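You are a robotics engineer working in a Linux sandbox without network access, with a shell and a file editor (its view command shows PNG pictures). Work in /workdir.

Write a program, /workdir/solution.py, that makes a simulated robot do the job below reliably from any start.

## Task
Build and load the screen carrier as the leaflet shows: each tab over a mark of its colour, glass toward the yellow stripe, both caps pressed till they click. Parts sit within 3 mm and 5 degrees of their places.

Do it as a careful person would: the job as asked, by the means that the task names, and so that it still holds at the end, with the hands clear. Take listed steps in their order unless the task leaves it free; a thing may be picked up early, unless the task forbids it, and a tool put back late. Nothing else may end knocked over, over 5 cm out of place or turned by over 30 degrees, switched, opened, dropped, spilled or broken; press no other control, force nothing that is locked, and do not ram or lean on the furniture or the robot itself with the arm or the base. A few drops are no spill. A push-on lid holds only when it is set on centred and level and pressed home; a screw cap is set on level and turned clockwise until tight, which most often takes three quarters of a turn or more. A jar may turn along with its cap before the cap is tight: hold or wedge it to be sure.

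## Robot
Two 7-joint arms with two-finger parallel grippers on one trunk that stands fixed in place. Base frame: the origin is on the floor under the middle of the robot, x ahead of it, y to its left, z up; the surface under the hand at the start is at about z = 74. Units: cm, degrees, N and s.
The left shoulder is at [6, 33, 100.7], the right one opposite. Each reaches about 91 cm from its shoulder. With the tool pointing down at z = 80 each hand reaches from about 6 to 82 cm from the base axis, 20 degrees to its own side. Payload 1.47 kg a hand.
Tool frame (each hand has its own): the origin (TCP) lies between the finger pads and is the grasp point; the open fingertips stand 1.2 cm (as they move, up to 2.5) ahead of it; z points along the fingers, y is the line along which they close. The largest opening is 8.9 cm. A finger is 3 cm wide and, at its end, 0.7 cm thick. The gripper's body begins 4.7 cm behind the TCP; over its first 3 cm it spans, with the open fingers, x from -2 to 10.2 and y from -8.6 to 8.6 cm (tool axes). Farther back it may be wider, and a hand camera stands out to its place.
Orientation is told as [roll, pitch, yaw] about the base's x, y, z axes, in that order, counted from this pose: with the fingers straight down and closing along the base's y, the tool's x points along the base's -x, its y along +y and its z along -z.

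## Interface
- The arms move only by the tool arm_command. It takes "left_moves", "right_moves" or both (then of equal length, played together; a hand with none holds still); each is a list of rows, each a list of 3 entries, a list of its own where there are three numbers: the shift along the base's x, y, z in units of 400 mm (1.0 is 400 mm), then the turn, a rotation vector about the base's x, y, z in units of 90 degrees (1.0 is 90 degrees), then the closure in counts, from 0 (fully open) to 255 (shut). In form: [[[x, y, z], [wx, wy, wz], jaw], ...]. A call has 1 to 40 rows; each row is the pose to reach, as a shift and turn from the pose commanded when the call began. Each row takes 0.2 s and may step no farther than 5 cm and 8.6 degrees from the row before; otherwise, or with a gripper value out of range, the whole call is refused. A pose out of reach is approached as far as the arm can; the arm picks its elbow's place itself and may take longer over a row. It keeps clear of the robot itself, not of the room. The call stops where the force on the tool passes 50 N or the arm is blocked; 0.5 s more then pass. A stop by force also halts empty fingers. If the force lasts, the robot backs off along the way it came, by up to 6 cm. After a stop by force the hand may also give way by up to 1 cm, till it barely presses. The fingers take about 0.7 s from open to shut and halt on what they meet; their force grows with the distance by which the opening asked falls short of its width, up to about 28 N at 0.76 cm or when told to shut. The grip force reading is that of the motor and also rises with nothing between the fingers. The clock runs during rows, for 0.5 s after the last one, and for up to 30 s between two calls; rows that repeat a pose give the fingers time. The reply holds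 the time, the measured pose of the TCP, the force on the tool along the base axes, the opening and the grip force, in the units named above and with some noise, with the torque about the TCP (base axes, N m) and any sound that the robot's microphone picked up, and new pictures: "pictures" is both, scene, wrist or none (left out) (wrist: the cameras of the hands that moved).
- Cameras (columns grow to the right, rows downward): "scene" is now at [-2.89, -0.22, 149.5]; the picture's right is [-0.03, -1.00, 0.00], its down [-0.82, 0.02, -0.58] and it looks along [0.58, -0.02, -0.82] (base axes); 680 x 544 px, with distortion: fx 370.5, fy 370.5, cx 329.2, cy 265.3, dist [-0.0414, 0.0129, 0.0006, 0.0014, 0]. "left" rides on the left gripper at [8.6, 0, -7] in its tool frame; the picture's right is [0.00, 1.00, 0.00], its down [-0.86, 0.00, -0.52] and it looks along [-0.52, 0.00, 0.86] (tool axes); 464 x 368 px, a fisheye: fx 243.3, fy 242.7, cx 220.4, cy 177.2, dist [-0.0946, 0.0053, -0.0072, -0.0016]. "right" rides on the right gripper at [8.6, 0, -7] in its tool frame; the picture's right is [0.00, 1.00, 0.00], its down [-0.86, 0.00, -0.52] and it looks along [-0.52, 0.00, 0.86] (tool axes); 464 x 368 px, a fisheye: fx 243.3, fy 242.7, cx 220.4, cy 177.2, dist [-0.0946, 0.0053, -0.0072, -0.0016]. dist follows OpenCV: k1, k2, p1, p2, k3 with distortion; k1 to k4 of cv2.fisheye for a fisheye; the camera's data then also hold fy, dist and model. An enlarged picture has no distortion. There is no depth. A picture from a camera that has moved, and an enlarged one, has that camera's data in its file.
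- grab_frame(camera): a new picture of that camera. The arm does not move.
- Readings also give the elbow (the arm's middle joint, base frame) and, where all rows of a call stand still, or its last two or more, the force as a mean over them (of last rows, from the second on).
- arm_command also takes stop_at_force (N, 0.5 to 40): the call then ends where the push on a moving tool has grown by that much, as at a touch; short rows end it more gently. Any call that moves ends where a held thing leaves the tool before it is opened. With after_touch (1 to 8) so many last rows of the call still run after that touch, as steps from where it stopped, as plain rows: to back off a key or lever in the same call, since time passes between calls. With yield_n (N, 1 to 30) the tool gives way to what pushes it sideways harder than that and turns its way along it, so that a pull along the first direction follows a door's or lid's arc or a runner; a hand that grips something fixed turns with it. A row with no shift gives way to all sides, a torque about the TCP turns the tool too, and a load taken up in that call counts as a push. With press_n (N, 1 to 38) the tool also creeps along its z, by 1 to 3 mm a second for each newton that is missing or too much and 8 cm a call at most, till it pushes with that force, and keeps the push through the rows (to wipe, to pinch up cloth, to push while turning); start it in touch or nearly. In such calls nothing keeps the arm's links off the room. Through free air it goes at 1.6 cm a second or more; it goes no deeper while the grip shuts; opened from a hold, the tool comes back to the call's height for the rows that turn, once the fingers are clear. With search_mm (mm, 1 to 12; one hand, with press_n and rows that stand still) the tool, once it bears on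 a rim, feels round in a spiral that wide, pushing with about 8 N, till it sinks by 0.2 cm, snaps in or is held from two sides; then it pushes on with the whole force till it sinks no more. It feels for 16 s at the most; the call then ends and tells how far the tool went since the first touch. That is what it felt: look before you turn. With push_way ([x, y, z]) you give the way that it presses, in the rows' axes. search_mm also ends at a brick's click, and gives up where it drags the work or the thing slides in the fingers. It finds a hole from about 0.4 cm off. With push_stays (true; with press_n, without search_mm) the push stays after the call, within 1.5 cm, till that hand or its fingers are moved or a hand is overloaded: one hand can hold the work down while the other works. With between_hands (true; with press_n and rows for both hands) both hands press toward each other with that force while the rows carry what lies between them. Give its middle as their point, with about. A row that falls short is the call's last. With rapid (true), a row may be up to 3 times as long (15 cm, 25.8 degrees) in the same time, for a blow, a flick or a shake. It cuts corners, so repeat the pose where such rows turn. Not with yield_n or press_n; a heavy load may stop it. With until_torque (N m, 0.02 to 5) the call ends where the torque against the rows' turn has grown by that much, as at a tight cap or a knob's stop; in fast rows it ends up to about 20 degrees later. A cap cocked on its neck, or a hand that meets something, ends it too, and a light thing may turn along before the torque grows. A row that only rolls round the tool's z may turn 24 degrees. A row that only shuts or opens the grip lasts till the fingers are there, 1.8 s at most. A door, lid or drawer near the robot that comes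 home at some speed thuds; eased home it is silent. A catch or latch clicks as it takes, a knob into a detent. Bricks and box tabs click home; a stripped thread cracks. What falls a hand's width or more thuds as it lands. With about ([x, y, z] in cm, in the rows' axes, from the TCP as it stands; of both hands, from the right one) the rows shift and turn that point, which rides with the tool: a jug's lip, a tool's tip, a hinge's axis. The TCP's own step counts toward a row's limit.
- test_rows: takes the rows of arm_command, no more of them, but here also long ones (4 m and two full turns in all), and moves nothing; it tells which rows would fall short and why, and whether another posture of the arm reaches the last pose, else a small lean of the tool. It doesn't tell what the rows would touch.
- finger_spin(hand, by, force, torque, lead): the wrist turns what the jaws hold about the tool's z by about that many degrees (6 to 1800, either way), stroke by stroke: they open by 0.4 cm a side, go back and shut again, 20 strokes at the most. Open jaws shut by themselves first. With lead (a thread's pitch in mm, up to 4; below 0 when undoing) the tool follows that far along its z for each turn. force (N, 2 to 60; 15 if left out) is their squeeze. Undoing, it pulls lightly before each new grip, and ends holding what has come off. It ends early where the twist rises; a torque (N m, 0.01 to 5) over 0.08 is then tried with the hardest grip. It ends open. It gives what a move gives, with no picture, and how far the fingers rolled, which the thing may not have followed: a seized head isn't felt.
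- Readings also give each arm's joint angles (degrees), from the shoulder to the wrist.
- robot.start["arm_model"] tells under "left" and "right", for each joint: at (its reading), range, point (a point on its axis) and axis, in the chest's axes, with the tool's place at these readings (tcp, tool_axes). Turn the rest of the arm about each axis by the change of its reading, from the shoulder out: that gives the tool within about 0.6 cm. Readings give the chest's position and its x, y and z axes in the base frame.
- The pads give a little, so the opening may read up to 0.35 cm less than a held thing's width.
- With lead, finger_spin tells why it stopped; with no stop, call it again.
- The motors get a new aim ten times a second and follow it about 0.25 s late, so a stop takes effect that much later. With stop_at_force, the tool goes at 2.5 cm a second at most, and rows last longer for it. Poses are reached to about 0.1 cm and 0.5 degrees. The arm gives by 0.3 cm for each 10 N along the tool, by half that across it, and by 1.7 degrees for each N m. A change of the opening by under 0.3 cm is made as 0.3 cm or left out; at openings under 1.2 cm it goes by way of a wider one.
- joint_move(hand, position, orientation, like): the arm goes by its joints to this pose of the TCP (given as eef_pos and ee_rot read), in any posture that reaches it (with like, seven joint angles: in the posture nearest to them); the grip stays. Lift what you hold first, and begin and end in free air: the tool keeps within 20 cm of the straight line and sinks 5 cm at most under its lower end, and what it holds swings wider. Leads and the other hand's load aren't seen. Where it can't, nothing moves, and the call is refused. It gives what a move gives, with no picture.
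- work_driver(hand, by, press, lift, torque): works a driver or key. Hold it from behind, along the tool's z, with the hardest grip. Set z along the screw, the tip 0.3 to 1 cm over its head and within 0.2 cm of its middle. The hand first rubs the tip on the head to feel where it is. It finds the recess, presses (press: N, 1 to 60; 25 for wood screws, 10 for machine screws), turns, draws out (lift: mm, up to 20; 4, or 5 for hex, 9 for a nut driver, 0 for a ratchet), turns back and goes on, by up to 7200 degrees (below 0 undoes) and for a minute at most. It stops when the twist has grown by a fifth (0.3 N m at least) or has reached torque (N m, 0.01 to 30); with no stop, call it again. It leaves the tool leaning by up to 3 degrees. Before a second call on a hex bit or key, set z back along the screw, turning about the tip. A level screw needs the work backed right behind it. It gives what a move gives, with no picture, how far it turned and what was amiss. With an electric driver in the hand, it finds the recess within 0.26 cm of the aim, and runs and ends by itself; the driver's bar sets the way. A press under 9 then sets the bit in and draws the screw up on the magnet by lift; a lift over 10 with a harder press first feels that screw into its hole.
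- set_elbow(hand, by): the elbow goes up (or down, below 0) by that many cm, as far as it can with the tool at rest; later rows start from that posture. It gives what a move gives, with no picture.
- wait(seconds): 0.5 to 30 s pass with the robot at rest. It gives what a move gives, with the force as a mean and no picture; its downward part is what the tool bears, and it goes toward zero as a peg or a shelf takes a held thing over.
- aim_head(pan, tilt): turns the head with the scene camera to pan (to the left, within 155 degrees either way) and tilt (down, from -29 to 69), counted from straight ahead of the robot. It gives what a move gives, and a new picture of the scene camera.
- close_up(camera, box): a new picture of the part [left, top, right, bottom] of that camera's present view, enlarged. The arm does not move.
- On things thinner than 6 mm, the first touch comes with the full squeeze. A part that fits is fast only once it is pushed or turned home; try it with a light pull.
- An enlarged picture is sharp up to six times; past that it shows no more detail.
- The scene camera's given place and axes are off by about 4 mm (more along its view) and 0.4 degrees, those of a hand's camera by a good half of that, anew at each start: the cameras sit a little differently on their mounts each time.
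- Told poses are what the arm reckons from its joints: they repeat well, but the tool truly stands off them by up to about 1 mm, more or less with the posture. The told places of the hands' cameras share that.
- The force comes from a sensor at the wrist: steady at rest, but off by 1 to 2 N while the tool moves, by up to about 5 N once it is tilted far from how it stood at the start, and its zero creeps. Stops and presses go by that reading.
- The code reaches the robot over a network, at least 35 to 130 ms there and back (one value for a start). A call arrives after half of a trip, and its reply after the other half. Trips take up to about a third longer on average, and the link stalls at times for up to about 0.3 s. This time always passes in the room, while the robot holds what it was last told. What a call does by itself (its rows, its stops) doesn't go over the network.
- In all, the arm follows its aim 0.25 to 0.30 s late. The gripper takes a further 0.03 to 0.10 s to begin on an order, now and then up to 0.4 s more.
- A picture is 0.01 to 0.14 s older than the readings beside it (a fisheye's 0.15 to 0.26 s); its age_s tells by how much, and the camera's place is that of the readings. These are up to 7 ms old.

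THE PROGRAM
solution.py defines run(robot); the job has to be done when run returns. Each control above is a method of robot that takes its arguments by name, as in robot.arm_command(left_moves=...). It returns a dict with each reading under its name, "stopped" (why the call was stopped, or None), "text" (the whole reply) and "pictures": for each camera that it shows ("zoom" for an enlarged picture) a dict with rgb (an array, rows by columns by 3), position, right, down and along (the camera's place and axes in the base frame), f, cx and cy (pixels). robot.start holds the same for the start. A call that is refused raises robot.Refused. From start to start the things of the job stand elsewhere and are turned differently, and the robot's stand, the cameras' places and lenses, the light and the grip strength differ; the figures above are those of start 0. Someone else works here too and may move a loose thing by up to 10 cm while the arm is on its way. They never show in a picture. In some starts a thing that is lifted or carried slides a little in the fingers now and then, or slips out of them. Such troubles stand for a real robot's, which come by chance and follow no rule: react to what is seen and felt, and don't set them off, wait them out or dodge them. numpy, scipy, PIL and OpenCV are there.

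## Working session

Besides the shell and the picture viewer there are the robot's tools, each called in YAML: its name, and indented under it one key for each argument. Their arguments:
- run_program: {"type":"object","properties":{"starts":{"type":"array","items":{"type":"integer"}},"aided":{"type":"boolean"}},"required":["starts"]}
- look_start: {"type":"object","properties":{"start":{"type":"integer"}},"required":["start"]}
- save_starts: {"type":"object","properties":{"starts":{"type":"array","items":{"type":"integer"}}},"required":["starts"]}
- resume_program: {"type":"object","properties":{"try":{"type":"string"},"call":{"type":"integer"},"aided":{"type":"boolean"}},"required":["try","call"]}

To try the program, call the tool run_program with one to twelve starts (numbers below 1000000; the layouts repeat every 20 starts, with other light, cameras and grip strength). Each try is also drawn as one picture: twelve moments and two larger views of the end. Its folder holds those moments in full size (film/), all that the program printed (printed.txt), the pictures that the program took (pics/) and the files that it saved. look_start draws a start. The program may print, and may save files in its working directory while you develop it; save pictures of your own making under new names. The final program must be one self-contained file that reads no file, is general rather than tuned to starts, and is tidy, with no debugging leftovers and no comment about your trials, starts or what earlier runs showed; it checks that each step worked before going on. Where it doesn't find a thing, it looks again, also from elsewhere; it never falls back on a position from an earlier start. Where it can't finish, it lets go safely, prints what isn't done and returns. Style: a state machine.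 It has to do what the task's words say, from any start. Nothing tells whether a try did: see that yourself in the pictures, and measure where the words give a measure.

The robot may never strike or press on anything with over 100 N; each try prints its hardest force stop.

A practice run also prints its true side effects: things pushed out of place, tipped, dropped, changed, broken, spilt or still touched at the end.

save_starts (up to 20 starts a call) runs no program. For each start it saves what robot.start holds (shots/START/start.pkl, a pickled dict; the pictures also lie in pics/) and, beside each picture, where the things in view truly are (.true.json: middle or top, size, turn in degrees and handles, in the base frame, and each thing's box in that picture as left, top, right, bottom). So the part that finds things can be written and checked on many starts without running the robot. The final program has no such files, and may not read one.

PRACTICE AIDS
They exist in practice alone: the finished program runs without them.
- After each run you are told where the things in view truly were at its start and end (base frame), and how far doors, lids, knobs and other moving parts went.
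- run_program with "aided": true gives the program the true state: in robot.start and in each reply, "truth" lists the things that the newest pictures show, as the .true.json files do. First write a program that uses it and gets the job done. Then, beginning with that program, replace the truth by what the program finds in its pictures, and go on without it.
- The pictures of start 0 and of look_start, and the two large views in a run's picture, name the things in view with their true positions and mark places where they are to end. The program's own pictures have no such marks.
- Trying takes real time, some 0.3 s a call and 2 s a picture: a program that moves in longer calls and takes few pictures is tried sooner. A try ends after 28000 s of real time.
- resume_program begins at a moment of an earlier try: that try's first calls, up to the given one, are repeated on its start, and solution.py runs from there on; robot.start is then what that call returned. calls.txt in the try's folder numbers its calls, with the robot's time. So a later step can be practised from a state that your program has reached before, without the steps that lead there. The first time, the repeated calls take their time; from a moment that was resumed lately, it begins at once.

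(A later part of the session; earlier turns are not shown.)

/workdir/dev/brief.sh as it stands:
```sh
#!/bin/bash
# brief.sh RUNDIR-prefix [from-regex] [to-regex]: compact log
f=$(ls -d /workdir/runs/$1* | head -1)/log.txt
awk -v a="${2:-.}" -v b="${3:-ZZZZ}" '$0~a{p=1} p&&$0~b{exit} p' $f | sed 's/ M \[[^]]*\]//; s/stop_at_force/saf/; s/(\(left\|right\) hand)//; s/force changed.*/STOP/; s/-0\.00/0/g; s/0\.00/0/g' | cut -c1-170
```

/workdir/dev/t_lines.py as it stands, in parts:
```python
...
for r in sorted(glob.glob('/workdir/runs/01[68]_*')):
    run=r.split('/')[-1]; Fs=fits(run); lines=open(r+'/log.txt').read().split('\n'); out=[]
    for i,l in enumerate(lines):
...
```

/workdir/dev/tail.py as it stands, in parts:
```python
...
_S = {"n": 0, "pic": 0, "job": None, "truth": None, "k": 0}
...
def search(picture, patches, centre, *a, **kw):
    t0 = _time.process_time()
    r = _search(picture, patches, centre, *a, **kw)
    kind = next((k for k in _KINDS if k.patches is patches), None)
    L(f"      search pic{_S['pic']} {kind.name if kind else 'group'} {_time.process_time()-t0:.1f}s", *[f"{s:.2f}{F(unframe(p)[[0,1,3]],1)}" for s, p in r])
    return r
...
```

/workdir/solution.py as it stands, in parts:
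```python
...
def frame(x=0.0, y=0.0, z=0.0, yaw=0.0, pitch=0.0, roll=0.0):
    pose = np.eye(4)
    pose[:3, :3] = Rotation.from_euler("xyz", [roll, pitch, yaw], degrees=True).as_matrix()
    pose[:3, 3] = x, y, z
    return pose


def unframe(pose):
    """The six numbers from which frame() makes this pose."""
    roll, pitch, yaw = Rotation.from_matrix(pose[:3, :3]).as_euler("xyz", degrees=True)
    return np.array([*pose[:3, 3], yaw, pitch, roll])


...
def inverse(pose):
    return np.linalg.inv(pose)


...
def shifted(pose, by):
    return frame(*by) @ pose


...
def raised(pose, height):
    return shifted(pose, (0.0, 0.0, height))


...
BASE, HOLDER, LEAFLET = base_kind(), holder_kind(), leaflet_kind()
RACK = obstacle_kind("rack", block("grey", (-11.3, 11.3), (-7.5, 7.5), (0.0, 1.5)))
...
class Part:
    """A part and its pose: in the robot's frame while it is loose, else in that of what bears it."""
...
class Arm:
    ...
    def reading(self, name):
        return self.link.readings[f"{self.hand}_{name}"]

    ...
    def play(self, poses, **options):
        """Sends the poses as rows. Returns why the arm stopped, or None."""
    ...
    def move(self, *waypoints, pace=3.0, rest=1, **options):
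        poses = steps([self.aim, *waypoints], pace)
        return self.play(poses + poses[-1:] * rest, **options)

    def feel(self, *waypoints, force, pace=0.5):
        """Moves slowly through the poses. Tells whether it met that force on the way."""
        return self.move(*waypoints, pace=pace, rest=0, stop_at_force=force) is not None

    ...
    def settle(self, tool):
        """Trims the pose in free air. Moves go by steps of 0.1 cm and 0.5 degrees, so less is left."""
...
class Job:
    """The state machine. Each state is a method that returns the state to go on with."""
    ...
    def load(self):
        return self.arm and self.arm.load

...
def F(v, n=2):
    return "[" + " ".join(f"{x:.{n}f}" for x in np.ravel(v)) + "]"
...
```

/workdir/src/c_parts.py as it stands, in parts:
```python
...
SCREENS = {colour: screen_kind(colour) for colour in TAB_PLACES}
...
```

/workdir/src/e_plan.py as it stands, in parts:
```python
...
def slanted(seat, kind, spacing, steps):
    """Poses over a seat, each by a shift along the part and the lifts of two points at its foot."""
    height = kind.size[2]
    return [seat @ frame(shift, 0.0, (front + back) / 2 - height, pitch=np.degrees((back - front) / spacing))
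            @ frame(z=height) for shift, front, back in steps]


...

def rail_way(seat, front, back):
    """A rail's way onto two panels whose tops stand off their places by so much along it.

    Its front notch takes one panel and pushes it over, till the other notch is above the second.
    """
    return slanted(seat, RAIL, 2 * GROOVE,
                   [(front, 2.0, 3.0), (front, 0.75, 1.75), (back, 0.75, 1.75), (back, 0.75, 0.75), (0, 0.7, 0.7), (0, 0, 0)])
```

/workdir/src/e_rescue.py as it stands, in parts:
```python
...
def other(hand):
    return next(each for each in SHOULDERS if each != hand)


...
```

```bash
cd /workdir && dev/brief.sh 023_start42 "choose cap step 12" | grep -v -E "^\s+(search|load)" | cut -c1-150 | awk 'NR<=42 || /GIVE/{p=1} p&&NR>42&&!/GIVE/&&!g{p=0} /GIVE/{g=1} p||g' | tail -n +12 | head -60
```

```text
    #267 t515 r n2 [47.94 -32.74 89.20] [-0.3 -0.1 -120.1] F [-0.4 -0.2 0.2] o 4.01     
    #268 t517 r n6 [47.97 -32.74 79.23] [-0.3 -0.1 -120.1] F [-0.1 -0.2 0.1] o 4.01     
    #269 t519 r n6 [48.03 -32.76 76.73] [-0.3 -0.1 -120.1] F [-0.3 -0.1 0.2] o 4.01   {'saf': 6.0}  
    #270 t520 r n2 [48.02 -32.77 76.73] [-0.3 -0.1 -120.1] F [-0.1 -0.3 0.2] o 2.16     
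    #271 t522 r n3 [47.96 -32.76 78.72] [-0.3 -0.1 -120.1] F [-0.4 -0.3 0.0] o 2.16     
align cap step 12
    #272 t526 r n20 [48.76 3.89 90.97] [0.0 0.1 -179.2] F [-0.2 -0.4 0.0] o 2.16 J[29 21 14 99 -6 60 44]    
      held truth: rel [-0.08 -0.11 0.01] yaw 53.2 tilt 0 own 0
      fit69 pic273 group sup 0.88 of 182 moved [-0.08 0.19 0 -0.17 0 0] at [58.21 3.75 74.00 -179.43] 
      fit70 pic273 cross rail sup 1.00 of 58 moved [-0.02 0.02 0 -0.02 0 0] at [48.83 3.67 83.30 -89.44] truth [-0.23 -0.12 0] 0.4 tilt 0
      fit71 pic273 cross rail sup 0 of 0 moved [0 0 0 0 0 0] at [67.61 3.84 83.30 -89.43] truth [-0.36 0 0] 0.4 tilt 0
insert cap step 12
    #274 t528 r n3 [48.80 3.75 88.97] [0.0 0.1 -179.2] F [-0.4 -0.5 0.1] o 2.16     
    #275 t528 r n1 [48.79 3.63 88.97] [0.0 0.1 -179.2] F [-0.2 -0.3 0.0] o 2.16     
    #276 t530 r n5 [48.81 3.75 87.90] [-0.4 0.2 -179.3] F [-0.3 -0.1 -0.1] o 2.16   {'saf': 10.0} row 5 : STOP
      short 0.87
press cap step 12
    #277 t533 r n2 [49.00 3.78 87.08] [-0.6 0.2 -179.4] F [-0.3 -0.4 1.4] o 2.16   {'press_n': 10.0, 'search_mm': 4.0, 'push_way': [0.0, 0.0, -1.0]} r
    #278 t534 r n2 [49.07 3.85 87.05] [-0.7 0.3 -179.4] F [-1.6 -1.7 7.9] o 2.16     
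    #279 t535 r n2 [49.10 3.92 86.98] [-0.8 0.7 -179.4] F [-3.9 -2.6 14.3] o 2.16     ['heard: snap']
    #280 t536 r n2 [49.01 3.82 86.98] [-0.5 0.4 -179.4] F [-1.5 -0.4 2.7] o 2.16     
release cap step 12
    #281 t537 r n2 [49.02 3.81 86.95] [-0.5 0.4 -179.4] F [-0.4 -0.3 0.1] o 3.17     
    #282 t539 r n3 [49.04 3.81 89.51] [-0.5 0.4 -179.4] F [-0.3 -0.2 0.1] o 3.17     
check cap step 12
    #283 t540 r n3 [49.00 3.83 92.49] [-0.7 0.1 -179.4] F [-0.3 -0.2 0.1] o 3.17     
    #284 t541 r n2 [49.01 3.84 92.51] [-0.7 0.1 -179.4] F [-0.3 -0.3 0.1] o 8.88     
      fit72 pic285 group sup 0.81 of 200 moved [-0.06 -0.07 0 0.21 0 0] at [58.27 3.82 74.00 -179.22] 
      fit73 pic285 cap sup 1.00 of 32 moved [0.04 -0.01 -0.07 0 0.15 0] at [48.83 3.71 85.93 -179.22] truth [0.03 -0.19 0.02] 54.2 tilt 0
choose cap step 13
      plan right 0.5 [-0.5 0.5 1.3 135.0 15.0 0.0] [0.6 0.0 1.3 0.0 15.0 0.0]
GIVE UP the cap does not click
    #368 t647 r n18 [44.00 -15.05 79.57] [0.0 -0.1 -180.0] F [0.0 -0.2 0.0] o 2.11 J[18 8 7 139 -2 33 27]    
    #369 t649 r n7 [43.95 -14.98 76.48] [0.0 -0.1 -180.0] F [-0.2 -0.5 0.9] o 2.11   {'saf': 3.0} row 7 : STOP
    #370 t650 r n2 [43.95 -14.97 76.48] [0.0 -0.1 -180.0] F [-0.1 -0.3 0.2] o 4.15     ['heard: thud, thud, thud, thud']
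    #371 t652 r n7 [43.99 -15.00 82.52] [0.0 0.0 180.0] F [0.0 -0.5 -0.1] o 4.15     ['heard: thud']
    #372 t657 r n23 [35.95 -56.97 101.97] [0.0 0.1 140.0] F [0.0 -0.3 0.0] o 4.15 J[-11 -20 -24 127 -9 72 9]    
```

View /workdir/runs/023_start42/film.png

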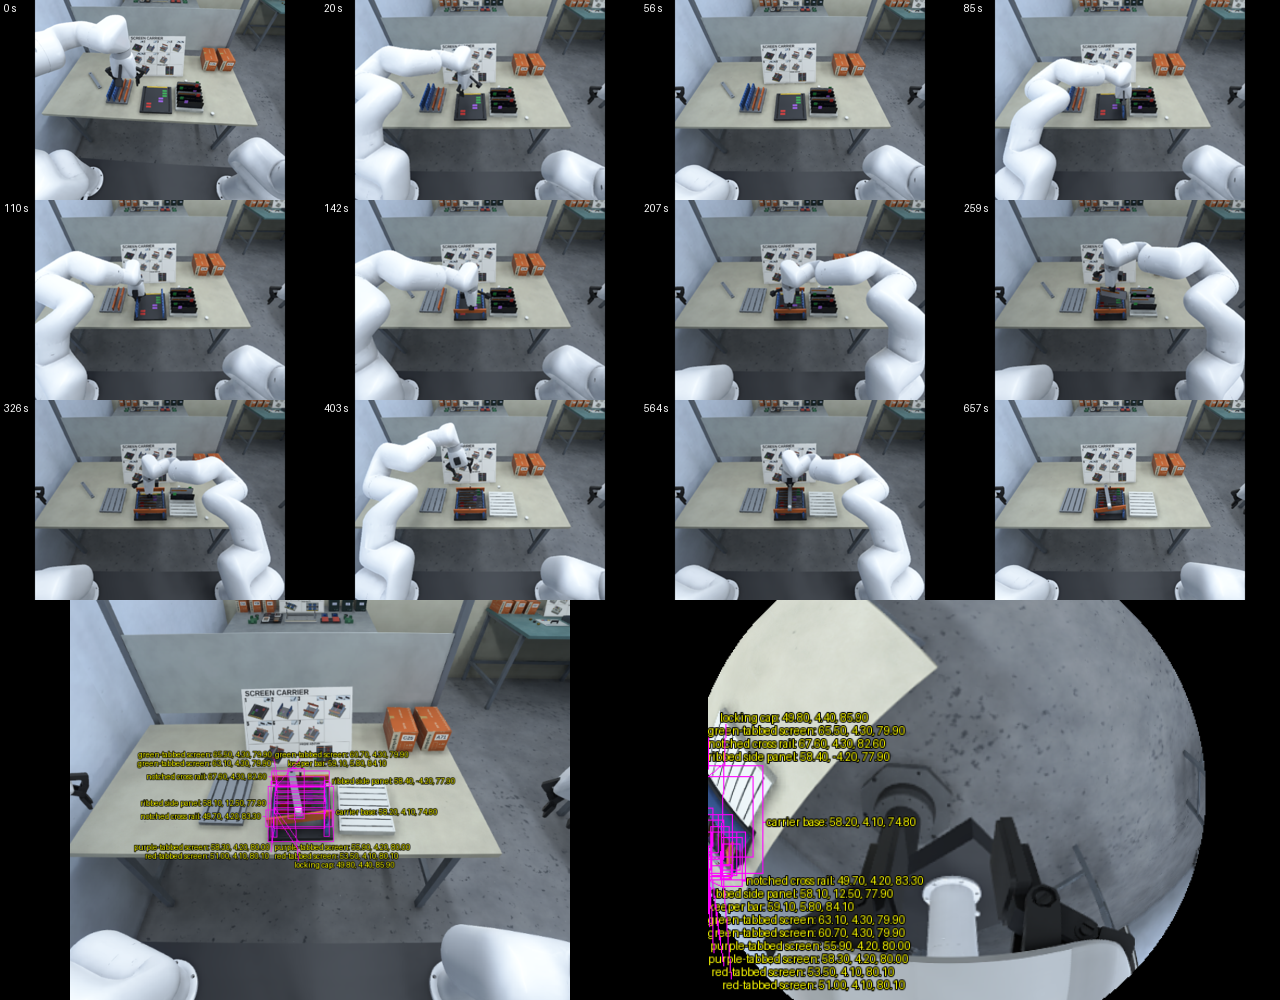

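```bash
cd /workdir && dev/brief.sh 023_start42 "align cap step 13" GIVE | grep -v -E "^\s+(search|load)" | cut -c1-140 | awk '/^press/{c++} c<=1||/fit|held|short/||c>=5' | head -64
```

```text
align cap step 13
    #294 t557 r n15 [67.02 3.95 91.19] [0.0 14.8 -179.4] F [-0.2 -0.1 -0.1] o 2.16 J[30 43 6 68 -14 57 39]    
      held truth: rel [0.15 -0.14 -0.07] yaw 85.4 tilt 0 own 0
      fit75 pic295 group sup 0.81 of 118 moved [0.08 0.01 0 0.20 0 0] at [58.19 3.81 74.00 -179.02] 
      fit76 pic295 cross rail sup 0 of 0 moved [0 0 0 0 0 0] at [48.79 3.65 83.30 -89.02] truth [-0.25 0.02 0] 0.0 tilt 0
      fit77 pic295 cross rail sup 1.00 of 44 moved [-0.01 0.07 0 -0.29 0 0] at [67.66 3.97 83.30 -89.32] truth [-0.23 -0.06 0] 0.3 tilt 0
insert cap step 13
    #296 t559 r n3 [67.00 3.94 89.22] [0.0 14.8 -178.9] F [-0.1 0.0 -0.2] o 2.16     
    #297 t560 r n5 [67.07 4.02 87.36] [-0.1 15.0 -178.9] F [-0.7 -0.1 4.4] o 2.16   {'saf': 10.0}  
      short 0.09
press cap step 13
    #298 t561 r n2 [67.09 4.09 87.33] [-0.3 15.2 -178.9] F [-1.7 -0.7 9.1] o 2.16     
    #299 t562 r n2 [67.18 4.15 87.31] [-0.5 15.5 -179.0] F [-2.6 -0.7 13.8] o 2.16     
    #300 t563 r n2 [67.33 4.19 87.27] [-0.6 16.0 -179.1] F [-1.9 -1.5 18.3] o 2.16     
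    #301 t564 r n2 [67.47 4.22 87.24] [-0.8 16.5 -179.1] F [-1.8 -1.4 22.6] o 2.16     
    #302 t565 r n2 [67.52 4.25 87.02] [-0.8 16.6 -179.1] F [-2.5 -1.9 25.0] o 2.16     
    #303 t566 r n2 [67.53 4.30 86.99] [-0.9 16.7 -179.1] F [-6.0 -3.9 30.4] o 2.16     
    #304 t567 r n2 [67.56 4.35 86.95] [-1.0 16.9 -179.1] F [-8.6 -5.0 35.8] o 2.16     
    #305 t568 r n2 [67.51 4.39 86.72] [-0.9 16.2 -179.1] F [-7.7 -4.8 38.7] o 2.4     
    #306 t570 r n8 [67.13 3.91 86.77] [-0.2 15.1 -179.2] F [2.9 1.4 0.1] o 2.35     
    #307 t572 r n3 [66.92 4.00 88.64] [0.0 14.7 -178.8] F [-2.8 -0.3 -1.7] o 2.4     
!! AGAIN the cap does not click
align cap step 13
    #308 t573 r n3 [66.96 3.96 91.23] [0.0 14.8 -178.9] F [-0.1 -0.1 0.0] o 2.16     
      held truth: rel [0.48 -0.14 0.59] yaw 83.9 tilt 10 own 0
      fit78 pic309 group sup 0.94 of 120 moved [0.02 -0.09 0 -0.16 0 0] at [58.16 3.90 74.00 -179.18] 
      fit79 pic309 cross rail sup 0 of 0 moved [0 0 0 0 0 0] at [48.76 3.76 83.30 -89.18] truth [-0.14 0.04 0] 0.2 tilt 0
      fit80 pic309 cross rail sup 1.00 of 45 moved [-0.02 0.02 0 -0.01 0 0] at [67.58 4.05 83.30 -89.19] truth [-0.25 0.02 0] 0.2 tilt 0
insert cap step 13
    #310 t574 r n3 [66.94 4.06 89.19] [0.0 14.8 -178.9] F [-0.2 0.0 -0.1] o 2.16     
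    #311 t576 r n5 [67.10 4.08 87.64] [-0.3 15.2 -179.0] F [-1.0 -0.6 6.7] o 2.16   {'saf': 10.0}  
      short 0.37
      held truth: rel [2.15 -0.04 0.53] yaw -83.1 tilt 99 own 0
      fit81 pic323 group sup 0.95 of 121 moved [0 -0.02 0 0.08 0 0] at [58.16 3.91 74.00 -179.10] 
      fit82 pic323 cross rail sup 0 of 0 moved [0 0 0 0 0 0] at [48.76 3.77 83.30 -89.10] truth [-0.33 0.25 0.70] 3.1 tilt 6
      fit83 pic323 cross rail sup 0.98 of 45 moved [0 0.01 0 0.01 0 0] at [67.57 4.07 83.30 -89.10] truth [-0.14 -0.07 0] 0.1 tilt 0
      short 1.63
      held truth: rel [2.20 -0.07 0.64] yaw -84.7 tilt 93 own 0
      fit84 pic339 group sup 0.85 of 121 moved [-0.09 -0.09 0 -0.32 0 0] at [58.24 4.00 74.00 -179.42] 
      fit85 pic339 cross rail sup 0 of 0 moved [0 0 0 0 0 0] at [48.84 3.91 83.30 -89.42] truth [-0.39 0.66 0.60] 4.4 tilt 5
      fit86 pic339 cross rail sup 0.98 of 46 moved [-0.01 0.05 0 0.13 0 0] at [67.69 4.11 83.30 -89.29] truth [-0.29 0.01 0] 0.3 tilt 0
      short -0.11
      held truth: rel [2.17 -0.02 0.64] yaw -84.8 tilt 93 own 0
      fit87 pic354 group sup 0.78 of 118 moved [-0.01 -0.15 0 0.06 0 0] at [58.26 4.15 74.00 -179.36] 
      fit88 pic354 cross rail sup 0 of 0 moved [0 0 0 0 0 0] at [48.86 4.04 83.30 -89.36] truth [-0.35 0.85 0.60] 5.4 tilt 5
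      fit89 pic354 cross rail sup 0.93 of 44 moved [0.02 0.07 0 0.19 0 0] at [67.73 4.23 83.30 -89.18] truth [-0.27 -0.02 0] 0.2 tilt 0
      short -0.09
press cap step 13
    #358 t632 r n2 [67.16 4.32 87.15] [-0.3 15.3 -179.2] F [-1.5 -0.8 7.9] o 2.11     
    #359 t633 r n2 [67.27 4.28 87.08] [-0.5 15.4 -179.2] F [-1.9 -2.4 12.3] o 2.11     
    #360 t634 r n2 [67.36 4.30 87.05] [-0.6 15.6 -179.3] F [-2.7 -4.3 17.1] o 2.11     
    #361 t635 r n2 [67.39 4.32 87.03] [-0.9 15.7 -179.3] F [-4.3 -4.6 21.2] o 2.11     
    #362 t636 r n2 [67.45 4.34 86.99] [-1.1 15.8 -179.2] F [-7.7 -7.0 27.2] o 2.11     
    #363 t637 r n2 [67.48 4.38 86.97] [-1.3 16.0 -179.2] F [-8.7 -8.5 32.6] o 2.11     
    #364 t638 r n2 [67.53 4.41 86.94] [-1.6 16.0 -179.1] F [-11.3 -9.8 37.9] o 2.11     
    #365 t639 r n2 [67.58 4.45 86.92] [-1.8 16.3 -179.1] F [-12.1 -11.0 42.9] o 2.11     
    #366 t641 r n8 [67.18 4.27 87.12] [0.0 15.2 -179.3] F [1.1 0.0 2.4] o 2.11     
    #367 t642 r n3 [67.09 4.23 88.94] [0.1 15.0 -179.2] F [-0.1 0.0 -0.1] o 2.11     
!! AGAIN the cap does not click
```

```bash
cd /workdir && cat > dev/ins.py <<'E'
# ins.py RUNGLOB kindregex: one line per insertion
import glob,re,sys
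for d in sorted(glob.glob('/workdir/runs/'+sys.argv[1])):
    L=open(d+'/log.txt').read().split('\n'); cur={}
    for l in L:
        m=re.match(r'(\w+) (.*) step (\d+)',l)
        if m: st=m.groups()
        if 'plan ' in l: cur['plan']=l.split()[1][0]+' '+re.findall(r'\[(.*?)\]',l)[1]
        if st[0]=='align':
            if 'held truth' in l: cur['held']=l.split('rel')[1].replace('own','o')
            if 'group sup' in l: cur['base']=re.search(r'sup (.*?) moved (\[\S+ \S+)',l).group(0)[4:]
        if st[0]=='insert' and 'stop_at' in l: cur['F']=re.search(r'F \[.*?\]',l).group(0)
        if l.strip().startswith('short') and re.search(sys.argv[2],st[1]) and (len(sys.argv)<4 or float(l.split()[1])>float(sys.argv[3])):
            print(d.split('start')[1],st[2],cur.get('plan','').replace('.0',''),'|',cur.get('held'),'|',cur.get('base'),cur.get('F'),l.strip())
E
python dev/ins.py '023_start4[168]' screen | cut -c1-170
```

```text
Traceback (most recent call last):
  File "/workdir/dev/ins.py", line 9, in <module>
    if st[0]=='align':
       ^^
NameError: name 'st' is not defined. Did you mean: 'set'?
```

```bash
cd /workdir && sed -i "s/cur={}$/cur={}; st=('','','')/" dev/ins.py && python dev/ins.py '023_start4[168]' screen | cut -c1-170
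```

```text
41 4 r 0 0 0.8 0 0 0 |  [-0.10 0.04 -0.01] yaw 0.3 tilt 0 o 0 | 0.98 of 464 moved [0.02 0.12 F [-2.5 -0.8 4.1] short -0.03
41 5 r 0.3 0 0.8 180 0 0 |  [0.18 -0.01 0.01] yaw 0.5 tilt 0 o 0 | 0.88 of 443 moved [0.00 -0.04 F [-1.0 0.3 0.6] short 4.75
41 5 r 0.3 0 0.8 180 0 0 |  [0.19 0.01 0.03] yaw 0.5 tilt 0 o 0 | 0.90 of 420 moved [0.01 0.02 F [-3.1 -2.6 4.3] short 0.00
41 6 r -0.3 0 0.8 0 0 0 |  [-0.14 -0.03 -0.02] yaw -0.3 tilt 0 o 0 | 0.83 of 426 moved [0.03 0.07 F [-0.6 -0.7 0.9] short 4.85
41 6 r -0.3 0 0.8 0 0 0 |  [-0.13 -0.01 -0.04] yaw -0.4 tilt 0 o 0 | 0.95 of 421 moved [-0.02 -0.15 F [-2.7 -1.0 5.4] short -0.01
41 7 r -0.3 0 0.8 0 0 0 |  [-0.12 -0.02 -0.01] yaw 0.3 tilt 0 o 0 | 0.96 of 355 moved [0.04 0.01 F [-3.9 -2.0 6.0] short -0.00
41 8 r -0.3 0 0.8 0 0 0 |  [-0.26 0.03 -0.02] yaw 0.5 tilt 0 o 0 | 0.92 of 317 moved [-0.02 -0.00 F [-0.9 0.2 1.0] short 4.77
41 8 r -0.3 0 0.8 0 0 0 |  [-0.23 -0.07 -0.01] yaw 0.5 tilt 0 o 0 | 0.89 of 318 moved [0.00 -0.03 F [-0.9 -0.1 -0.4] short 4.71
41 8 r -0.3 0 0.8 0 0 0 |  [0.03 0.00 0.02] yaw 0.4 tilt 0 o 0 | 0.90 of 320 moved [-0.02 -0.01 F [-1.0 -0.5 1.1] short 4.76
41 8 r -0.3 0 0.8 0 0 0 |  [-0.02 -0.02 0.04] yaw 0.4 tilt 0 o 0 | 0.89 of 333 moved [0.00 0.05 F [-2.8 -0.1 4.6] short -0.05
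41 9 r 0 0 0.8 0 0 0 |  [-0.24 -0.06 0.04] yaw 0.4 tilt 0 o 0 | 0.91 of 268 moved [0.02 0.02 F [-1.9 0.3 0.4] short -0.00
41 10 r 0 0 0.8 0 0 0 |  [-0.13 -0.01 -0.01] yaw 0.5 tilt 0 o 0 | 0.87 of 252 moved [0.01 0.02 F [-3.9 -1.9 7.6] short 0.00
46 4 r 0 0 0.8 0 0 0 |  [0.23 -0.07 -0.01] yaw 0.2 tilt 0 o 0 | 0.98 of 461 moved [-0.06 0.02 F [-0.3 -0.7 0.8] short 4.81
46 4 r 0 0 0.8 0 0 0 |  [0.19 -0.08 -0.00] yaw 0.2 tilt 0 o 0 | 0.95 of 450 moved [-0.02 0.00 F [-0.1 -0.3 -0.6] short 4.73
46 4 r 0 0 0.8 0 0 0 |  [0.16 -0.02 0.08] yaw -0.0 tilt 0 o 0 | 0.98 of 391 moved [0.03 0.03 F [-0.8 0.8 2.7] short -0.11
46 5 r 0.3 0 0.8 180 0 0 |  [0.25 -0.10 -0.01] yaw 0.1 tilt 0 o 0 | 0.92 of 415 moved [0.08 -0.07 F [-1.9 1.6 4.7] short 0.01
46 6 r -0.3 0 0.8 0 0 0 |  [0.13 -0.06 -0.03] yaw -0.1 tilt 0 o 0 | 0.93 of 423 moved [-0.03 -0.04 F [-2.3 -1.1 5.0] short 0.03
46 7 r -0.3 0 0.8 0 0 0 |  [-0.08 -0.05 -0.02] yaw -0.1 tilt 0 o 0 | 0.94 of 380 moved [0.01 -0.05 F [-1.3 0.2 3.2] short -0.01
46 8 r -0.3 0 0.8 0 0 0 |  [0.10 -0.04 0.04] yaw 0.0 tilt 1 o 0 | 0.99 of 335 moved [0.04 -0.03 F [-1.1 -1.4 4.0] short 0.00
46 9 r 0 0 0.8 0 0 0 |  [0.09 -0.06 0.05] yaw 0.1 tilt 0 o 0 | 0.98 of 265 moved [-0.00 -0.04 F [-2.2 -1.4 4.6] short -0.01
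46 10 r 0 0 0.8 0 0 0 |  [-0.16 -0.10 0.00] yaw -0.1 tilt 0 o 0 | 0.98 of 249 moved [0.04 -0.07 F [-2.0 -2.5 5.6] short -0.02
48 4 r 0 0 0.8 0 0 0 |  [-0.17 -0.11 -0.26] yaw -0.3 tilt 0 o 0 | 0.90 of 434 moved [-0.05 -0.30 F [-0.1 -1.4 0.6] short 5.04
48 4 r 0 0 0.8 0 0 0 |  [-0.14 -0.04 -0.23] yaw -0.3 tilt 0 o 0 | 0.91 of 432 moved [-0.03 -0.03 F [-0.4 -0.9 0.9] short 5.02
48 4 r 0 0 0.8 0 0 0 |  [-0.09 -0.03 0.07] yaw -0.1 tilt 0 o 0 | 0.90 of 380 moved [-0.01 0.06 F [-0.8 -3.1 4.4] short -0.03
48 5 r 0.3 0 0.8 180 0 0 |  [-0.07 -0.04 -0.02] yaw -0.0 tilt 0 o 0 | 0.78 of 395 moved [0.10 -0.02 F [0.0 -0.7 2.3] short -0.01
48 6 r -0.3 0 0.8 0 0 0 |  [-0.17 -0.04 -0.21] yaw -0.4 tilt 0 o 0 | 0.85 of 370 moved [-0.08 -0.05 F [-0.4 -1.0 0.2] short 5.05
48 6 r -0.3 0 0.8 0 0 0 |  [-0.12 -0.06 -0.24] yaw 0.1 tilt 0 o 0 | 0.83 of 375 moved [0.02 0.02 F [0.5 -0.8 -0.1] short 5.03
48 6 r -0.3 0 0.8 0 0 0 |  [-0.08 -0.03 -0.13] yaw 0.4 tilt 0 o 0 | 0.87 of 378 moved [-0.01 -0.01 F [0.5 -2.1 5.1] short 0.12
48 7 r -0.3 0 0.8 0 0 0 |  [-0.06 -0.03 -0.62] yaw -0.0 tilt 1 o 0 | 0.92 of 329 moved [-0.00 0.03 F [0.5 -1.3 0.2] short 5.47
48 7 r -0.3 0 0.8 0 0 0 |  [-0.04 -0.06 -0.66] yaw -0.0 tilt 1 o 0 | 0.90 of 333 moved [-0.02 -0.03 F [0.3 -1.4 0.3] short 5.44
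48 7 r -0.3 0 0.8 0 0 0 |  [-0.01 -0.09 0.03] yaw -0.2 tilt 0 o 0 | 0.90 of 346 moved [-0.00 -0.00 F [0.2 -2.5 3.8] short -0.05
48 8 r -0.3 0 0.8 0 0 0 |  [-0.23 -0.08 -0.03] yaw -0.2 tilt 0 o 0 | 0.82 of 285 moved [-0.02 -0.01 F [0.5 -0.5 0.1] short 4.80
48 8 r -0.3 0 0.8 0 0 0 |  [-0.26 -0.10 -0.07] yaw -0.2 tilt 0 o 0 | 0.87 of 284 moved [0.01 0.01 F [0.1 -1.0 0.0] short 4.82
48 8 r -0.3 0 0.8 0 0 0 |  [-0.05 -0.09 0.10] yaw -0.3 tilt 0 o 0 | 0.90 of 341 moved [0.01 -0.04 F [0.0 -1.0 4.5] short -0.08
48 9 r 0 0 0.8 0 0 0 |  [-0.15 -0.07 0.05] yaw -0.1 tilt 0 o 0 | 0.86 of 265 moved [0.00 -0.01 F [-0.2 -1.1 0.5] short 4.74
48 9 r 0 0 0.8 0 0 0 |  [-0.13 -0.06 0.10] yaw -0.1 tilt 0 o 0 | 0.90 of 268 moved [-0.01 0.01 F [-0.2 -1.1 0.4] short 4.75
48 9 r 0 0 0.8 0 0 0 |  [-0.05 -0.04 0.11] yaw -0.2 tilt 0 o 0 | 0.85 of 263 moved [-0.03 -0.02 F [1.4 -1.5 5.0] short -0.06
48 10 r 0 0 0.8 180 0 0 |  [-0.04 -0.07 -0.04] yaw -0.1 tilt 0 o 0 | 0.82 of 259 moved [0.03 0.11 F [0.2 -1.3 4.8] short -0.01
```

```bash
cd /workdir && cat build.sh && cat > dev/exp.py <<'E'

_insert = Job.insert
def insert(self):
    arm, kind = self.arm, self.seat.kind
    if not kind.is_screen: return _insert(self)
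    target = self.way[-1]; H = inverse(arm.load.pose)
    def probe(dx, dy, force=3.0, depth=3.0, **kw):
        t = target @ frame(dx, dy)
        above = raised(t, 6.3) @ H
        arm.move(above, pace=1.5); arm.settle(above)
        if kw: r = arm.move(raised(t, depth) @ H, pace=0.5, rest=0, stop_at_force=force, **kw)
        else: r = arm.feel(raised(t, depth) @ H, force=force)
        rel = unframe(inverse(target) @ arm.pose @ arm.load.pose)
        f = target[:3, :3].T @ arm.force; m = target[:3, :3].T @ np.array(arm.reading("moment"))
        L("PROBE", dx, dy, force, kw or "", "->", F(rel[:3]), "F", F(f, 1), "M", F(m, 2), bool(r))
        arm.move(raised(arm.aim, (above - arm.aim)[2, 3]), pace=1.0)
    for dx in (0, 0.1, 0.2, 0.3, 0.4, 0.6, 0.9, -0.1, -0.2, -0.3, -0.4, -0.6, -0.9): probe(dx, 0)
    for dy in (0.1, 0.2, 0.3, 0.5, -0.1, -0.2, -0.3, -0.5): probe(0, dy)
    for dx, dy in ((0.35, 0), (-0.35, 0), (0, 0.3), (0, -0.3)): probe(dx, dy, 10.0, yield_n=1.0)
    for dx, dy in ((0.35, 0), (-0.35, 0), (0, 0.3), (0, -0.3)): probe(dx, dy, 10.0)
    return None
Job.insert = insert
E
./build.sh && cat dev/exp.py >> solution.py
```

```text
#!/bin/bash
cd /workdir
cat src/[a-z]_*.py > solution.py
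[ "$1" = final ] || cat dev/tail.py >> solution.py
python -m py_compile solution.py && rm -rf __pycache__ && wc -l solution.py
2390 solution.py
```

run_program:
  starts: [59]
  aided: true

```text
start 59: the program ran to its end; ended at 336 s after 206 calls; force stops 0; side effects: carrier screen is still touched; picture: runs/024_start59/film.png
truly, at the start (base frame, cm): carrier base middle [53.8, -0.8, 74.8], turned 0.0 degrees; ribbed side panel middle [64.1, 28.9, 77.8], turned -98.0 degrees; notched cross rail middle [63.1, 21.7, 77.3], turned -8.0 degrees; ribbed side panel middle [63.6, 25.1, 77.8], turned -98.0 degrees; notched cross rail middle [62.5, 17.9, 77.3], turned -8.0 degrees; keeper bar middle [60.0, 42.3, 74.5], turned 84.0 degrees; green-tabbed screen middle [68.2, -24.1, 78.9], turned -89.0 degrees; green-tabbed screen middle [59.5, -24.3, 78.9], turned -89.0 degrees; green-tabbed screen middle [74.0, -24.0, 78.9], turned 91.0 degrees; purple-tabbed screen middle [56.6, -24.4, 79.0], turned -89.0 degrees; purple-tabbed screen middle [65.3, -24.2, 79.0], turned 91.0 degrees; red-tabbed screen middle [62.4, -24.3, 79.1], turned -89.0 degrees; red-tabbed screen middle [71.1, -24.1, 79.1], turned -89.0 degrees; locking cap middle [69.5, -42.7, 74.8], turned -49.0 degrees; locking cap middle [50.3, -37.2, 74.8], turned 39.0 degrees; slotted screen holder middle [65.3, -24.2, 75.1], turned -89.0 degrees
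truly, at the end (base frame, cm): carrier base middle [53.8, -0.9, 74.8], turned 0.0 degrees; ribbed side panel middle [45.5, -0.9, 77.9], turned 0.0 degrees; notched cross rail middle [53.8, -10.3, 82.6], turned 0.0 degrees; ribbed side panel middle [62.2, -1.0, 77.9], turned 180.0 degrees; notched cross rail middle [53.9, 8.5, 82.6], turned 0.0 degrees; keeper bar middle [60.0, 42.3, 74.5], turned 84.0 degrees; green-tabbed screen middle [68.2, -24.1, 78.9], turned -89.0 degrees; green-tabbed screen middle [59.5, -24.3, 78.9], turned -89.0 degrees; green-tabbed screen middle [74.0, -24.0, 78.9], turned 91.0 degrees; purple-tabbed screen middle [56.6, -24.4, 79.0], turned -89.0 degrees; purple-tabbed screen middle [65.3, -24.2, 79.0], turned 91.0 degrees; red-tabbed screen middle [62.4, -24.3, 79.1], turned -89.0 degrees; red-tabbed screen middle [53.8, 6.7, 86.4], turned 0.0 degrees; locking cap middle [69.5, -42.7, 74.8], turned -49.0 degrees; locking cap middle [50.3, -37.2, 74.8], turned 39.0 degrees; slotted panel holder middle [63.4, 23.6, 74.7], turned -98.0 degrees
```

```bash
cd /workdir && grep -E "PROBE|REFUSED" runs/024_start59/log.txt | cut -c1-170
```

```text
PROBE 0 0 3.0  -> [-0.04 -0.04 2.99] F [-0.1 0.4 -0.5] M [-0.02 -0.01 0.00] False
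PROBE 0.1 0 3.0  -> [0.11 -0.03 2.99] F [0.1 0.3 -0.6] M [-0.03 0.03 0.01] False
PROBE 0.2 0 3.0  -> [0.15 0.03 2.95] F [-0.2 0.4 -0.6] M [-0.06 0.04 0.02] False
PROBE 0.3 0 3.0  -> [0.25 -0.03 4.79] F [0.1 -0.1 0.3] M [-0.05 -0.00 0.04] True
PROBE 0.4 0 3.0  -> [0.31 -0.04 4.78] F [-0.5 0.3 0.3] M [-0.05 -0.00 0.03] True
PROBE 0.6 0 3.0  -> [0.51 -0.03 2.98] F [-0.4 0.3 -0.2] M [-0.00 0.02 0.02] False
PROBE 0.9 0 3.0  -> [0.71 0.07 4.01] F [-2.4 -0.0 -0.9] M [-0.11 0.18 -0.02] True
PROBE -0.1 0 3.0  -> [-0.15 -0.02 2.97] F [0.0 0.0 -0.3] M [-0.01 -0.03 0.02] False
PROBE -0.2 0 3.0  -> [-0.28 -0.07 4.77] F [0.3 0.4 0.2] M [-0.06 -0.01 -0.01] True
PROBE -0.3 0 3.0  -> [-0.33 -0.09 4.77] F [0.5 0.3 0.5] M [-0.03 0.02 0.00] True
PROBE -0.4 0 3.0  -> [-0.40 -0.07 4.79] F [0.2 0.2 0.3] M [-0.02 -0.01 0.00] True
PROBE -0.6 0 3.0  -> [-0.62 -0.08 4.83] F [0.2 0.1 0.4] M [-0.02 0.03 0.00] True
PROBE -0.9 0 3.0  -> [-0.89 -0.04 5.13] F [0.9 0.5 -0.2] M [-0.01 -0.07 -0.01] True
PROBE 0 0.1 3.0  -> [0.00 0.06 3.00] F [0.1 0.2 -0.5] M [-0.03 -0.03 0.02] False
PROBE 0 0.2 3.0  -> [-0.02 0.12 3.08] F [0.2 0.1 -0.4] M [-0.06 -0.01 0.03] False
PROBE 0 0.3 3.0  -> [0.07 0.21 2.91] F [-0.3 -1.8 0.1] M [-0.16 -0.00 0.04] False
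PROBE 0 0.5 3.0  -> [0.07 0.34 5.02] F [-0.1 -1.6 -1.1] M [-0.16 -0.04 0.14] True
PROBE 0 -0.1 3.0  -> [-0.04 -0.04 4.82] F [-0.9 0.3 0.7] M [-0.04 0.06 -0.01] True
PROBE 0 -0.2 3.0  -> [0.04 -0.23 5.28] F [0.0 0.0 0.5] M [-0.03 0.02 0.03] True
PROBE 0 -0.3 3.0  -> [0.01 -0.39 5.26] F [0.1 0.2 0.5] M [-0.06 -0.00 0.03] True
PROBE 0 -0.5 3.0  -> [0.06 -0.56 5.26] F [0.1 0.0 0.5] M [-0.03 0.03 0.04] True
PROBE 0.35 0 10.0 {'yield_n': 1.0} -> [0.35 0.03 2.95] F [-0.4 0.5 -0.7] M [-0.01 0.07 0.05] False
PROBE -0.35 0 10.0 {'yield_n': 1.0} -> [-0.46 -0.05 4.82] F [0.6 0.4 0.6] M [0.03 -0.01 -0.01] True
PROBE 0 0.3 10.0 {'yield_n': 1.0} -> [0.03 0.22 3.01] F [0.3 -1.1 -0.3] M [-0.10 0.07 0.07] False
PROBE 0 -0.3 10.0 {'yield_n': 1.0} -> [-0.03 -0.41 5.27] F [0.6 0.6 1.3] M [0.01 -0.01 0.04] True
PROBE 0.35 0 10.0  -> [0.35 0.01 2.95] F [-0.2 1.1 -0.8] M [0.04 0.01 0.10] False
PROBE -0.35 0 10.0  -> [-0.34 -0.01 4.78] F [0.3 -0.1 0.3] M [-0.01 -0.01 -0.02] True
PROBE 0 0.3 10.0  -> [0.04 0.23 3.00] F [0.2 -2.5 0.2] M [-0.14 0.03 0.07] False
PROBE 0 -0.3 10.0  -> [0.02 -0.34 5.24] F [0.3 0.0 0.1] M [-0.01 0.03 0.03] True
```

```bash
cd /workdir && python - <<'E'
s=open('dev/tail.py').read()
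s+='''

# ---- saved states, for resuming
import io as _io, base64 as _b64
_NAMED = {k.name: k for k in _KINDS + [RACK, LEAFLET]}
class _P(_pickle.Pickler):
    def persistent_id(self, o): return ("kind", o.name) if isinstance(o, Kind) else ("part", o.kind.name, o.pose) if isinstance(o, Part) else None
class _U(_pickle.Unpickler):
    def persistent_load(self, p): return _NAMED[p[1]] if p[0] == "kind" else Part(_NAMED[p[1]], p[2])
_choose2 = Job.choose
def choose(self):
    f = f"state{len(self.bench.built)}.pkl"
    if not _os.path.exists(f):
        _P(open(f, "wb")).dump(dict(n=_S["n"], bench=vars(self.bench), scene=self.scene_correction, drag=self.drag, arms={h: (a.jaw, a.aim, a.camera_correction) for h, a in self.arms.items()}))
        L("STATE", len(self.bench.built), "call", _S["n"])
    return _choose2(self)
Job.choose = choose
RESUME = None
_find_base = Job.find_base
def find_base(self):
    global RESUME
    if not RESUME: return _find_base(self)
    d = _U(_io.BytesIO(_b64.b64decode(RESUME))).load(); RESUME = None
    vars(self.bench).update(d["bench"]); self.scene_correction, self.drag = d["scene"], d["drag"]; _S["n"] = d["n"]; _S["job"] = self
    for h, a in self.arms.items(): a.jaw, a.aim, a.camera_correction = d["arms"][h]
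    return self.choose
Job.find_base = find_base
'''
open('dev/tail.py','w').write(s)
E
cat > dev/resume.sh <<'E'
#!/bin/bash
# resume.sh RUN STEP [extra.py]: builds solution.py to go on from that saved state; prints the call
cd /workdir; ./build.sh >/dev/null
echo "RESUME = '$(base64 -w0 runs/$1/state$2.pkl)'" >> solution.py
[ -n "$3" ] && cat $3 >> solution.py
grep "STATE $2 " runs/$1/log.txt
E
chmod +x dev/resume.sh
cat > dev/exp.py <<'E'

_insert = Job.insert
def insert(self):
    arm, kind = self.arm, self.seat.kind
    if not kind.is_screen: return _insert(self)
    target = self.way[-1]; H = inverse(arm.load.pose)
    def probe(dx, dy, mode):
        t = target @ frame(dx, dy)
        above = raised(t, 6.3) @ H
        arm.move(above, pace=1.5); arm.settle(above); t0 = self.link.readings["time"]
        if mode == "helix":
            way = [t @ frame(0.2 * np.cos(a), 0.15 * np.sin(a), 5.2 - 0.07 * k) for k, a in enumerate(np.arange(14) * np.pi / 3)]
            r = arm.feel(*[p @ H for p in way], raised(t, 3.0) @ H, force=10.0)
        else:
            r = arm.feel(raised(t, 3.0) @ H, force=4.0)
            if r and mode == "search":
                r = arm.move(arm.aim, press_n=5.0, search_mm=4.0, push_way=[0.0, 0.0, -1.0])
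            elif r and mode == "spiral":
                a0 = arm.aim
                r = arm.play([shifted(a0, target[:3, :2] @ (0.02 * k * np.array([np.cos(k * np.pi / 4), np.sin(k * np.pi / 4)]))) for k in range(1, 17)], press_n=4.0, push_way=[0.0, 0.0, -1.0])
        rel = unframe(inverse(target) @ arm.pose @ arm.load.pose)
        L("PROBE", dx, dy, mode, "->", F(rel[:3]), "F", F(target[:3, :3].T @ arm.force, 1), f"{self.link.readings['time'] - t0:.0f}s", str(r)[-90:])
        arm.move(raised(arm.aim, (above - arm.aim)[2, 3]), pace=1.0)
    for mode in ("plain", "helix", "spiral", "search"):
        for dx, dy in ((0, 0), (-0.35, 0), (0.3, 0), (0, -0.12), (0, 0.15), (-0.3, -0.15), (0.3, 0.2), (0, -0.3)): probe(dx, dy, mode)
    return None
Job.insert = insert
E
./build.sh && cat dev/exp.py >> solution.py
```

```text
2417 solution.py
```

run_program:
  starts: [59]
  aided: true

```text
start 59: the program ran to its end; ended at 479 s after 232 calls; force stops 0; side effects: carrier screen is still touched; picture: runs/025_start59/film.png
truly, at the start (base frame, cm): carrier base middle [53.8, -0.8, 74.8], turned 0.0 degrees; ribbed side panel middle [64.1, 28.9, 77.8], turned -98.0 degrees; notched cross rail middle [63.1, 21.7, 77.3], turned -8.0 degrees; ribbed side panel middle [63.6, 25.1, 77.8], turned -98.0 degrees; notched cross rail middle [62.5, 17.9, 77.3], turned -8.0 degrees; keeper bar middle [60.0, 42.3, 74.5], turned 84.0 degrees; green-tabbed screen middle [68.2, -24.1, 78.9], turned -89.0 degrees; green-tabbed screen middle [59.5, -24.3, 78.9], turned -89.0 degrees; green-tabbed screen middle [74.0, -24.0, 78.9], turned 91.0 degrees; purple-tabbed screen middle [56.6, -24.4, 79.0], turned -89.0 degrees; purple-tabbed screen middle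 [65.3, -24.2, 79.0], turned 91.0 degrees; red-tabbed screen middle [62.4, -24.3, 79.1], turned -89.0 degrees; red-tabbed screen middle [71.1, -24.1, 79.1], turned -89.0 degrees; locking cap middle [69.5, -42.7, 74.8], turned -49.0 degrees; locking cap middle [50.3, -37.2, 74.8], turned 39.0 degrees; slotted screen holder middle [65.3, -24.2, 75.1], turned -89.0 degrees
truly, at the end (base frame, cm): carrier base middle [53.8, -0.8, 74.8], turned 0.0 degrees; ribbed side panel middle [45.4, -0.7, 77.9], turned 0.0 degrees; notched cross rail middle [53.7, -10.2, 82.6], turned -1.0 degrees; ribbed side panel middle [62.1, -0.9, 77.9], turned 180.0 degrees; notched cross rail middle [53.8, 8.6, 82.6], turned -1.0 degrees; keeper bar middle [60.0, 42.3, 74.5], turned 84.0 degrees; green-tabbed screen middle [68.2, -24.1, 78.9], turned -89.0 degrees; green-tabbed screen middle [59.5, -24.3, 78.9], turned -89.0 degrees; green-tabbed screen middle [74.0, -24.0, 78.9], turned 91.0 degrees; purple-tabbed screen middle [56.6, -24.4, 79.0], turned -89.0 degrees; purple-tabbed screen middle [65.3, -24.2, 79.0], turned 91.0 degrees; red-tabbed screen middle [62.4, -24.3, 79.1], turned -89.0 degrees; red-tabbed screen middle [54.1, 6.4, 86.5], turned 0.0 degrees; locking cap middle [69.5, -42.7, 74.8], turned -49.0 degrees; locking cap middle [50.3, -37.2, 74.8], turned 39.0 degrees; slotted panel holder middle [63.3, 23.6, 74.7], turned -98.0 degrees
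again: 0 the side panel slides in the fingers
```

```bash
cd /workdir && grep -E "PROBE|REFUSED|STATE" runs/025_start59/log.txt | cut -c1-170
```

```text
STATE 0 call 30
STATE 1 call 57
STATE 2 call 73
STATE 3 call 89
STATE 4 call 105
PROBE 0 0 plain -> [0.06 0.01 3.02] F [-0.1 0.5 -0.5] 2s False
PROBE -0.35 0 plain -> [-0.31 -0.04 4.78] F [0.5 0.3 0.5] 2s True
PROBE 0.3 0 plain -> [0.34 0.01 2.91] F [-0.1 0.3 -0.5] 2s False
PROBE 0 -0.12 plain -> [0.05 -0.09 2.94] F [-0.0 0.9 -0.5] 2s False
PROBE 0 0.15 plain -> [0.06 0.11 2.98] F [0.0 -1.4 -0.1] 2s False
PROBE -0.3 -0.15 plain -> [-0.31 -0.10 4.79] F [0.3 0.2 0.5] 2s True
PROBE 0.3 0.2 plain -> [0.31 0.15 2.97] F [-0.3 -0.5 -0.2] 2s False
PROBE 0 -0.3 plain -> [-0.01 -0.37 5.27] F [0.3 0.1 0.1] 1s True
PROBE 0 0 helix -> [-0.07 0.01 4.82] F [-0.5 0.2 1.0] 4s True
PROBE -0.35 0 helix -> [-0.37 0.00 2.96] F [0.2 0.3 -0.6] 4s False
PROBE 0.3 0 helix -> [0.25 -0.01 3.01] F [-0.3 0.3 -0.5] 4s False
PROBE 0 -0.12 helix -> [-0.05 -0.05 4.81] F [-1.0 -0.1 1.1] 4s True
PROBE 0 0.15 helix -> [0.17 0.27 4.80] F [0.3 -1.1 0.0] 4s True
PROBE -0.3 -0.15 helix -> [-0.23 -0.05 4.79] F [-0.2 -0.3 0.5] 4s True
PROBE 0.3 0.2 helix -> [0.42 0.25 4.80] F [-0.4 -0.9 0.8] 4s True
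PROBE 0 -0.3 helix -> [-0.08 -0.31 5.25] F [0.8 0.2 0.8] 3s True
PROBE 0 0 spiral -> [0.02 0.07 3.03] F [-0.0 0.4 -0.5] 2s False
PROBE -0.35 0 spiral -> [-0.14 -0.02 4.79] F [-0.8 -0.5 2.7] 6s None
PROBE 0.3 0 spiral -> [0.27 0.05 3.02] F [-0.2 -0.0 -0.3] 2s False
PROBE 0 -0.12 spiral -> [0.11 -0.09 4.84] F [-3.4 -0.0 2.9] 6s None
PROBE 0 0.15 spiral -> [0.09 0.12 2.97] F [0.1 -0.5 -0.7] 2s False
PROBE -0.3 -0.15 spiral -> [-0.03 -0.11 4.80] F [-1.7 -0.2 2.1] 6s None
PROBE 0.3 0.2 spiral -> [0.53 0.09 4.76] F [-0.7 -0.6 2.7] 6s None
PROBE 0 -0.3 spiral -> [0.08 -0.24 4.80] F [-3.4 1.3 2.2] 6s None
PROBE 0 0 search -> [0.01 0.05 3.02] F [0.1 0.1 -0.4] 2s False
PROBE -0.35 0 search -> [-0.09 0.21 -0.01] F [0.8 0.2 0.6] 12s ank and bears again, or is held from two sides; the commanded pose is now the measured one
PROBE 0.3 0 search -> [0.33 0.03 2.95] F [0.2 0.1 -0.7] 2s False
PROBE 0 -0.12 search -> [-0.18 0.23 0.08] F [0.5 0.0 1.3] 22s ank and bears again, or is held from two sides; the commanded pose is now the measured one
PROBE 0 0.15 search -> [0.02 0.09 2.96] F [0.0 -0.2 -0.4] 2s False
PROBE -0.3 -0.15 search -> [-0.25 0.18 0.11] F [0.5 0.5 0.6] 16s ank and bears again, or is held from two sides; the commanded pose is now the measured one
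PROBE 0.3 0.2 search -> [0.23 -0.14 -0.01] F [-0.3 0.5 0.2] 20s ank and bears again, or is held from two sides; the commanded pose is now the measured one
PROBE 0 -0.3 search -> [-0.22 0.10 4.69] F [0.5 -0.1 0.8] 8s ank and bears again, or is held from two sides; the commanded pose is now the measured one
```

```bash
cd /workdir && cat >> src/e_plan.py <<'E'
def screen_way(seat):
    """A screen's front corner goes into its slot first and up to the wall, which leaves all the play to the other."""
    return slanted(seat, SCREENS["red"], 16.4,
                   [(-0.2, 6.2, 7.2), (-0.2, 4.5, 5.5), (0.3, 4.5, 5.5), (0.3, 4.5, 4.5), (0, 4.0, 4.0), (0, 0, 0)])


E
python - <<'E'
s=open('/workdir/src/e_plan.py').read()
i=s.index('def screen_way'); j=s.index('def rail_way')
print(repr(s[i-60:i]))
E
cat > dev/exp.py <<'E'

_insert = Job.insert
def insert(self):
    arm, kind = self.arm, self.seat.kind
    if not kind.is_screen: return _insert(self)
    target = self.way[-1]; H = inverse(arm.load.pose)
    def probe(dx, dy, mode):
        t = target @ frame(dx, dy)
        above, *way = [p @ H for p in (screen_way(t)[:-1] if mode == "slant" else [raised(t, 6.3)])]
        arm.move(above, pace=1.5); arm.settle(above); t0 = self.link.readings["time"]
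        r = arm.feel(*way, raised(t, 3.0) @ H, force=6.0)
        rel = unframe(inverse(target) @ arm.pose @ arm.load.pose)
        L("PROBE", dx, dy, mode, "->", F(rel[:3]), f"{rel[4]:.1f} F", F(target[:3, :3].T @ arm.force, 1), f"{self.link.readings['time'] - t0:.0f}s", str(r)[-90:])
        arm.move(raised(arm.aim, 7.0 - rel[2]), pace=1.0)
    for dx, dy in [(x, 0) for x in (0, -0.2, 0.2, -0.35, 0.35, -0.5, 0.5, -0.65, 0.65)] + [(0, y) for y in (0.1, -0.1, 0.2, -0.2)] + [(-0.3, -0.1), (0.3, 0.1), (0.3, -0.1), (-0.3, 0.1)]:
        for mode in ("slant", "plain"): probe(dx, dy, mode)
    return None
Job.insert = insert
E
dev/resume.sh 025_start59 4 dev/exp.py
```

```text
'0.75, 1.75), (back, 0.75, 0.75), (0, 0.7, 0.7), (0, 0, 0)])\n'
STATE 4 call 105
```

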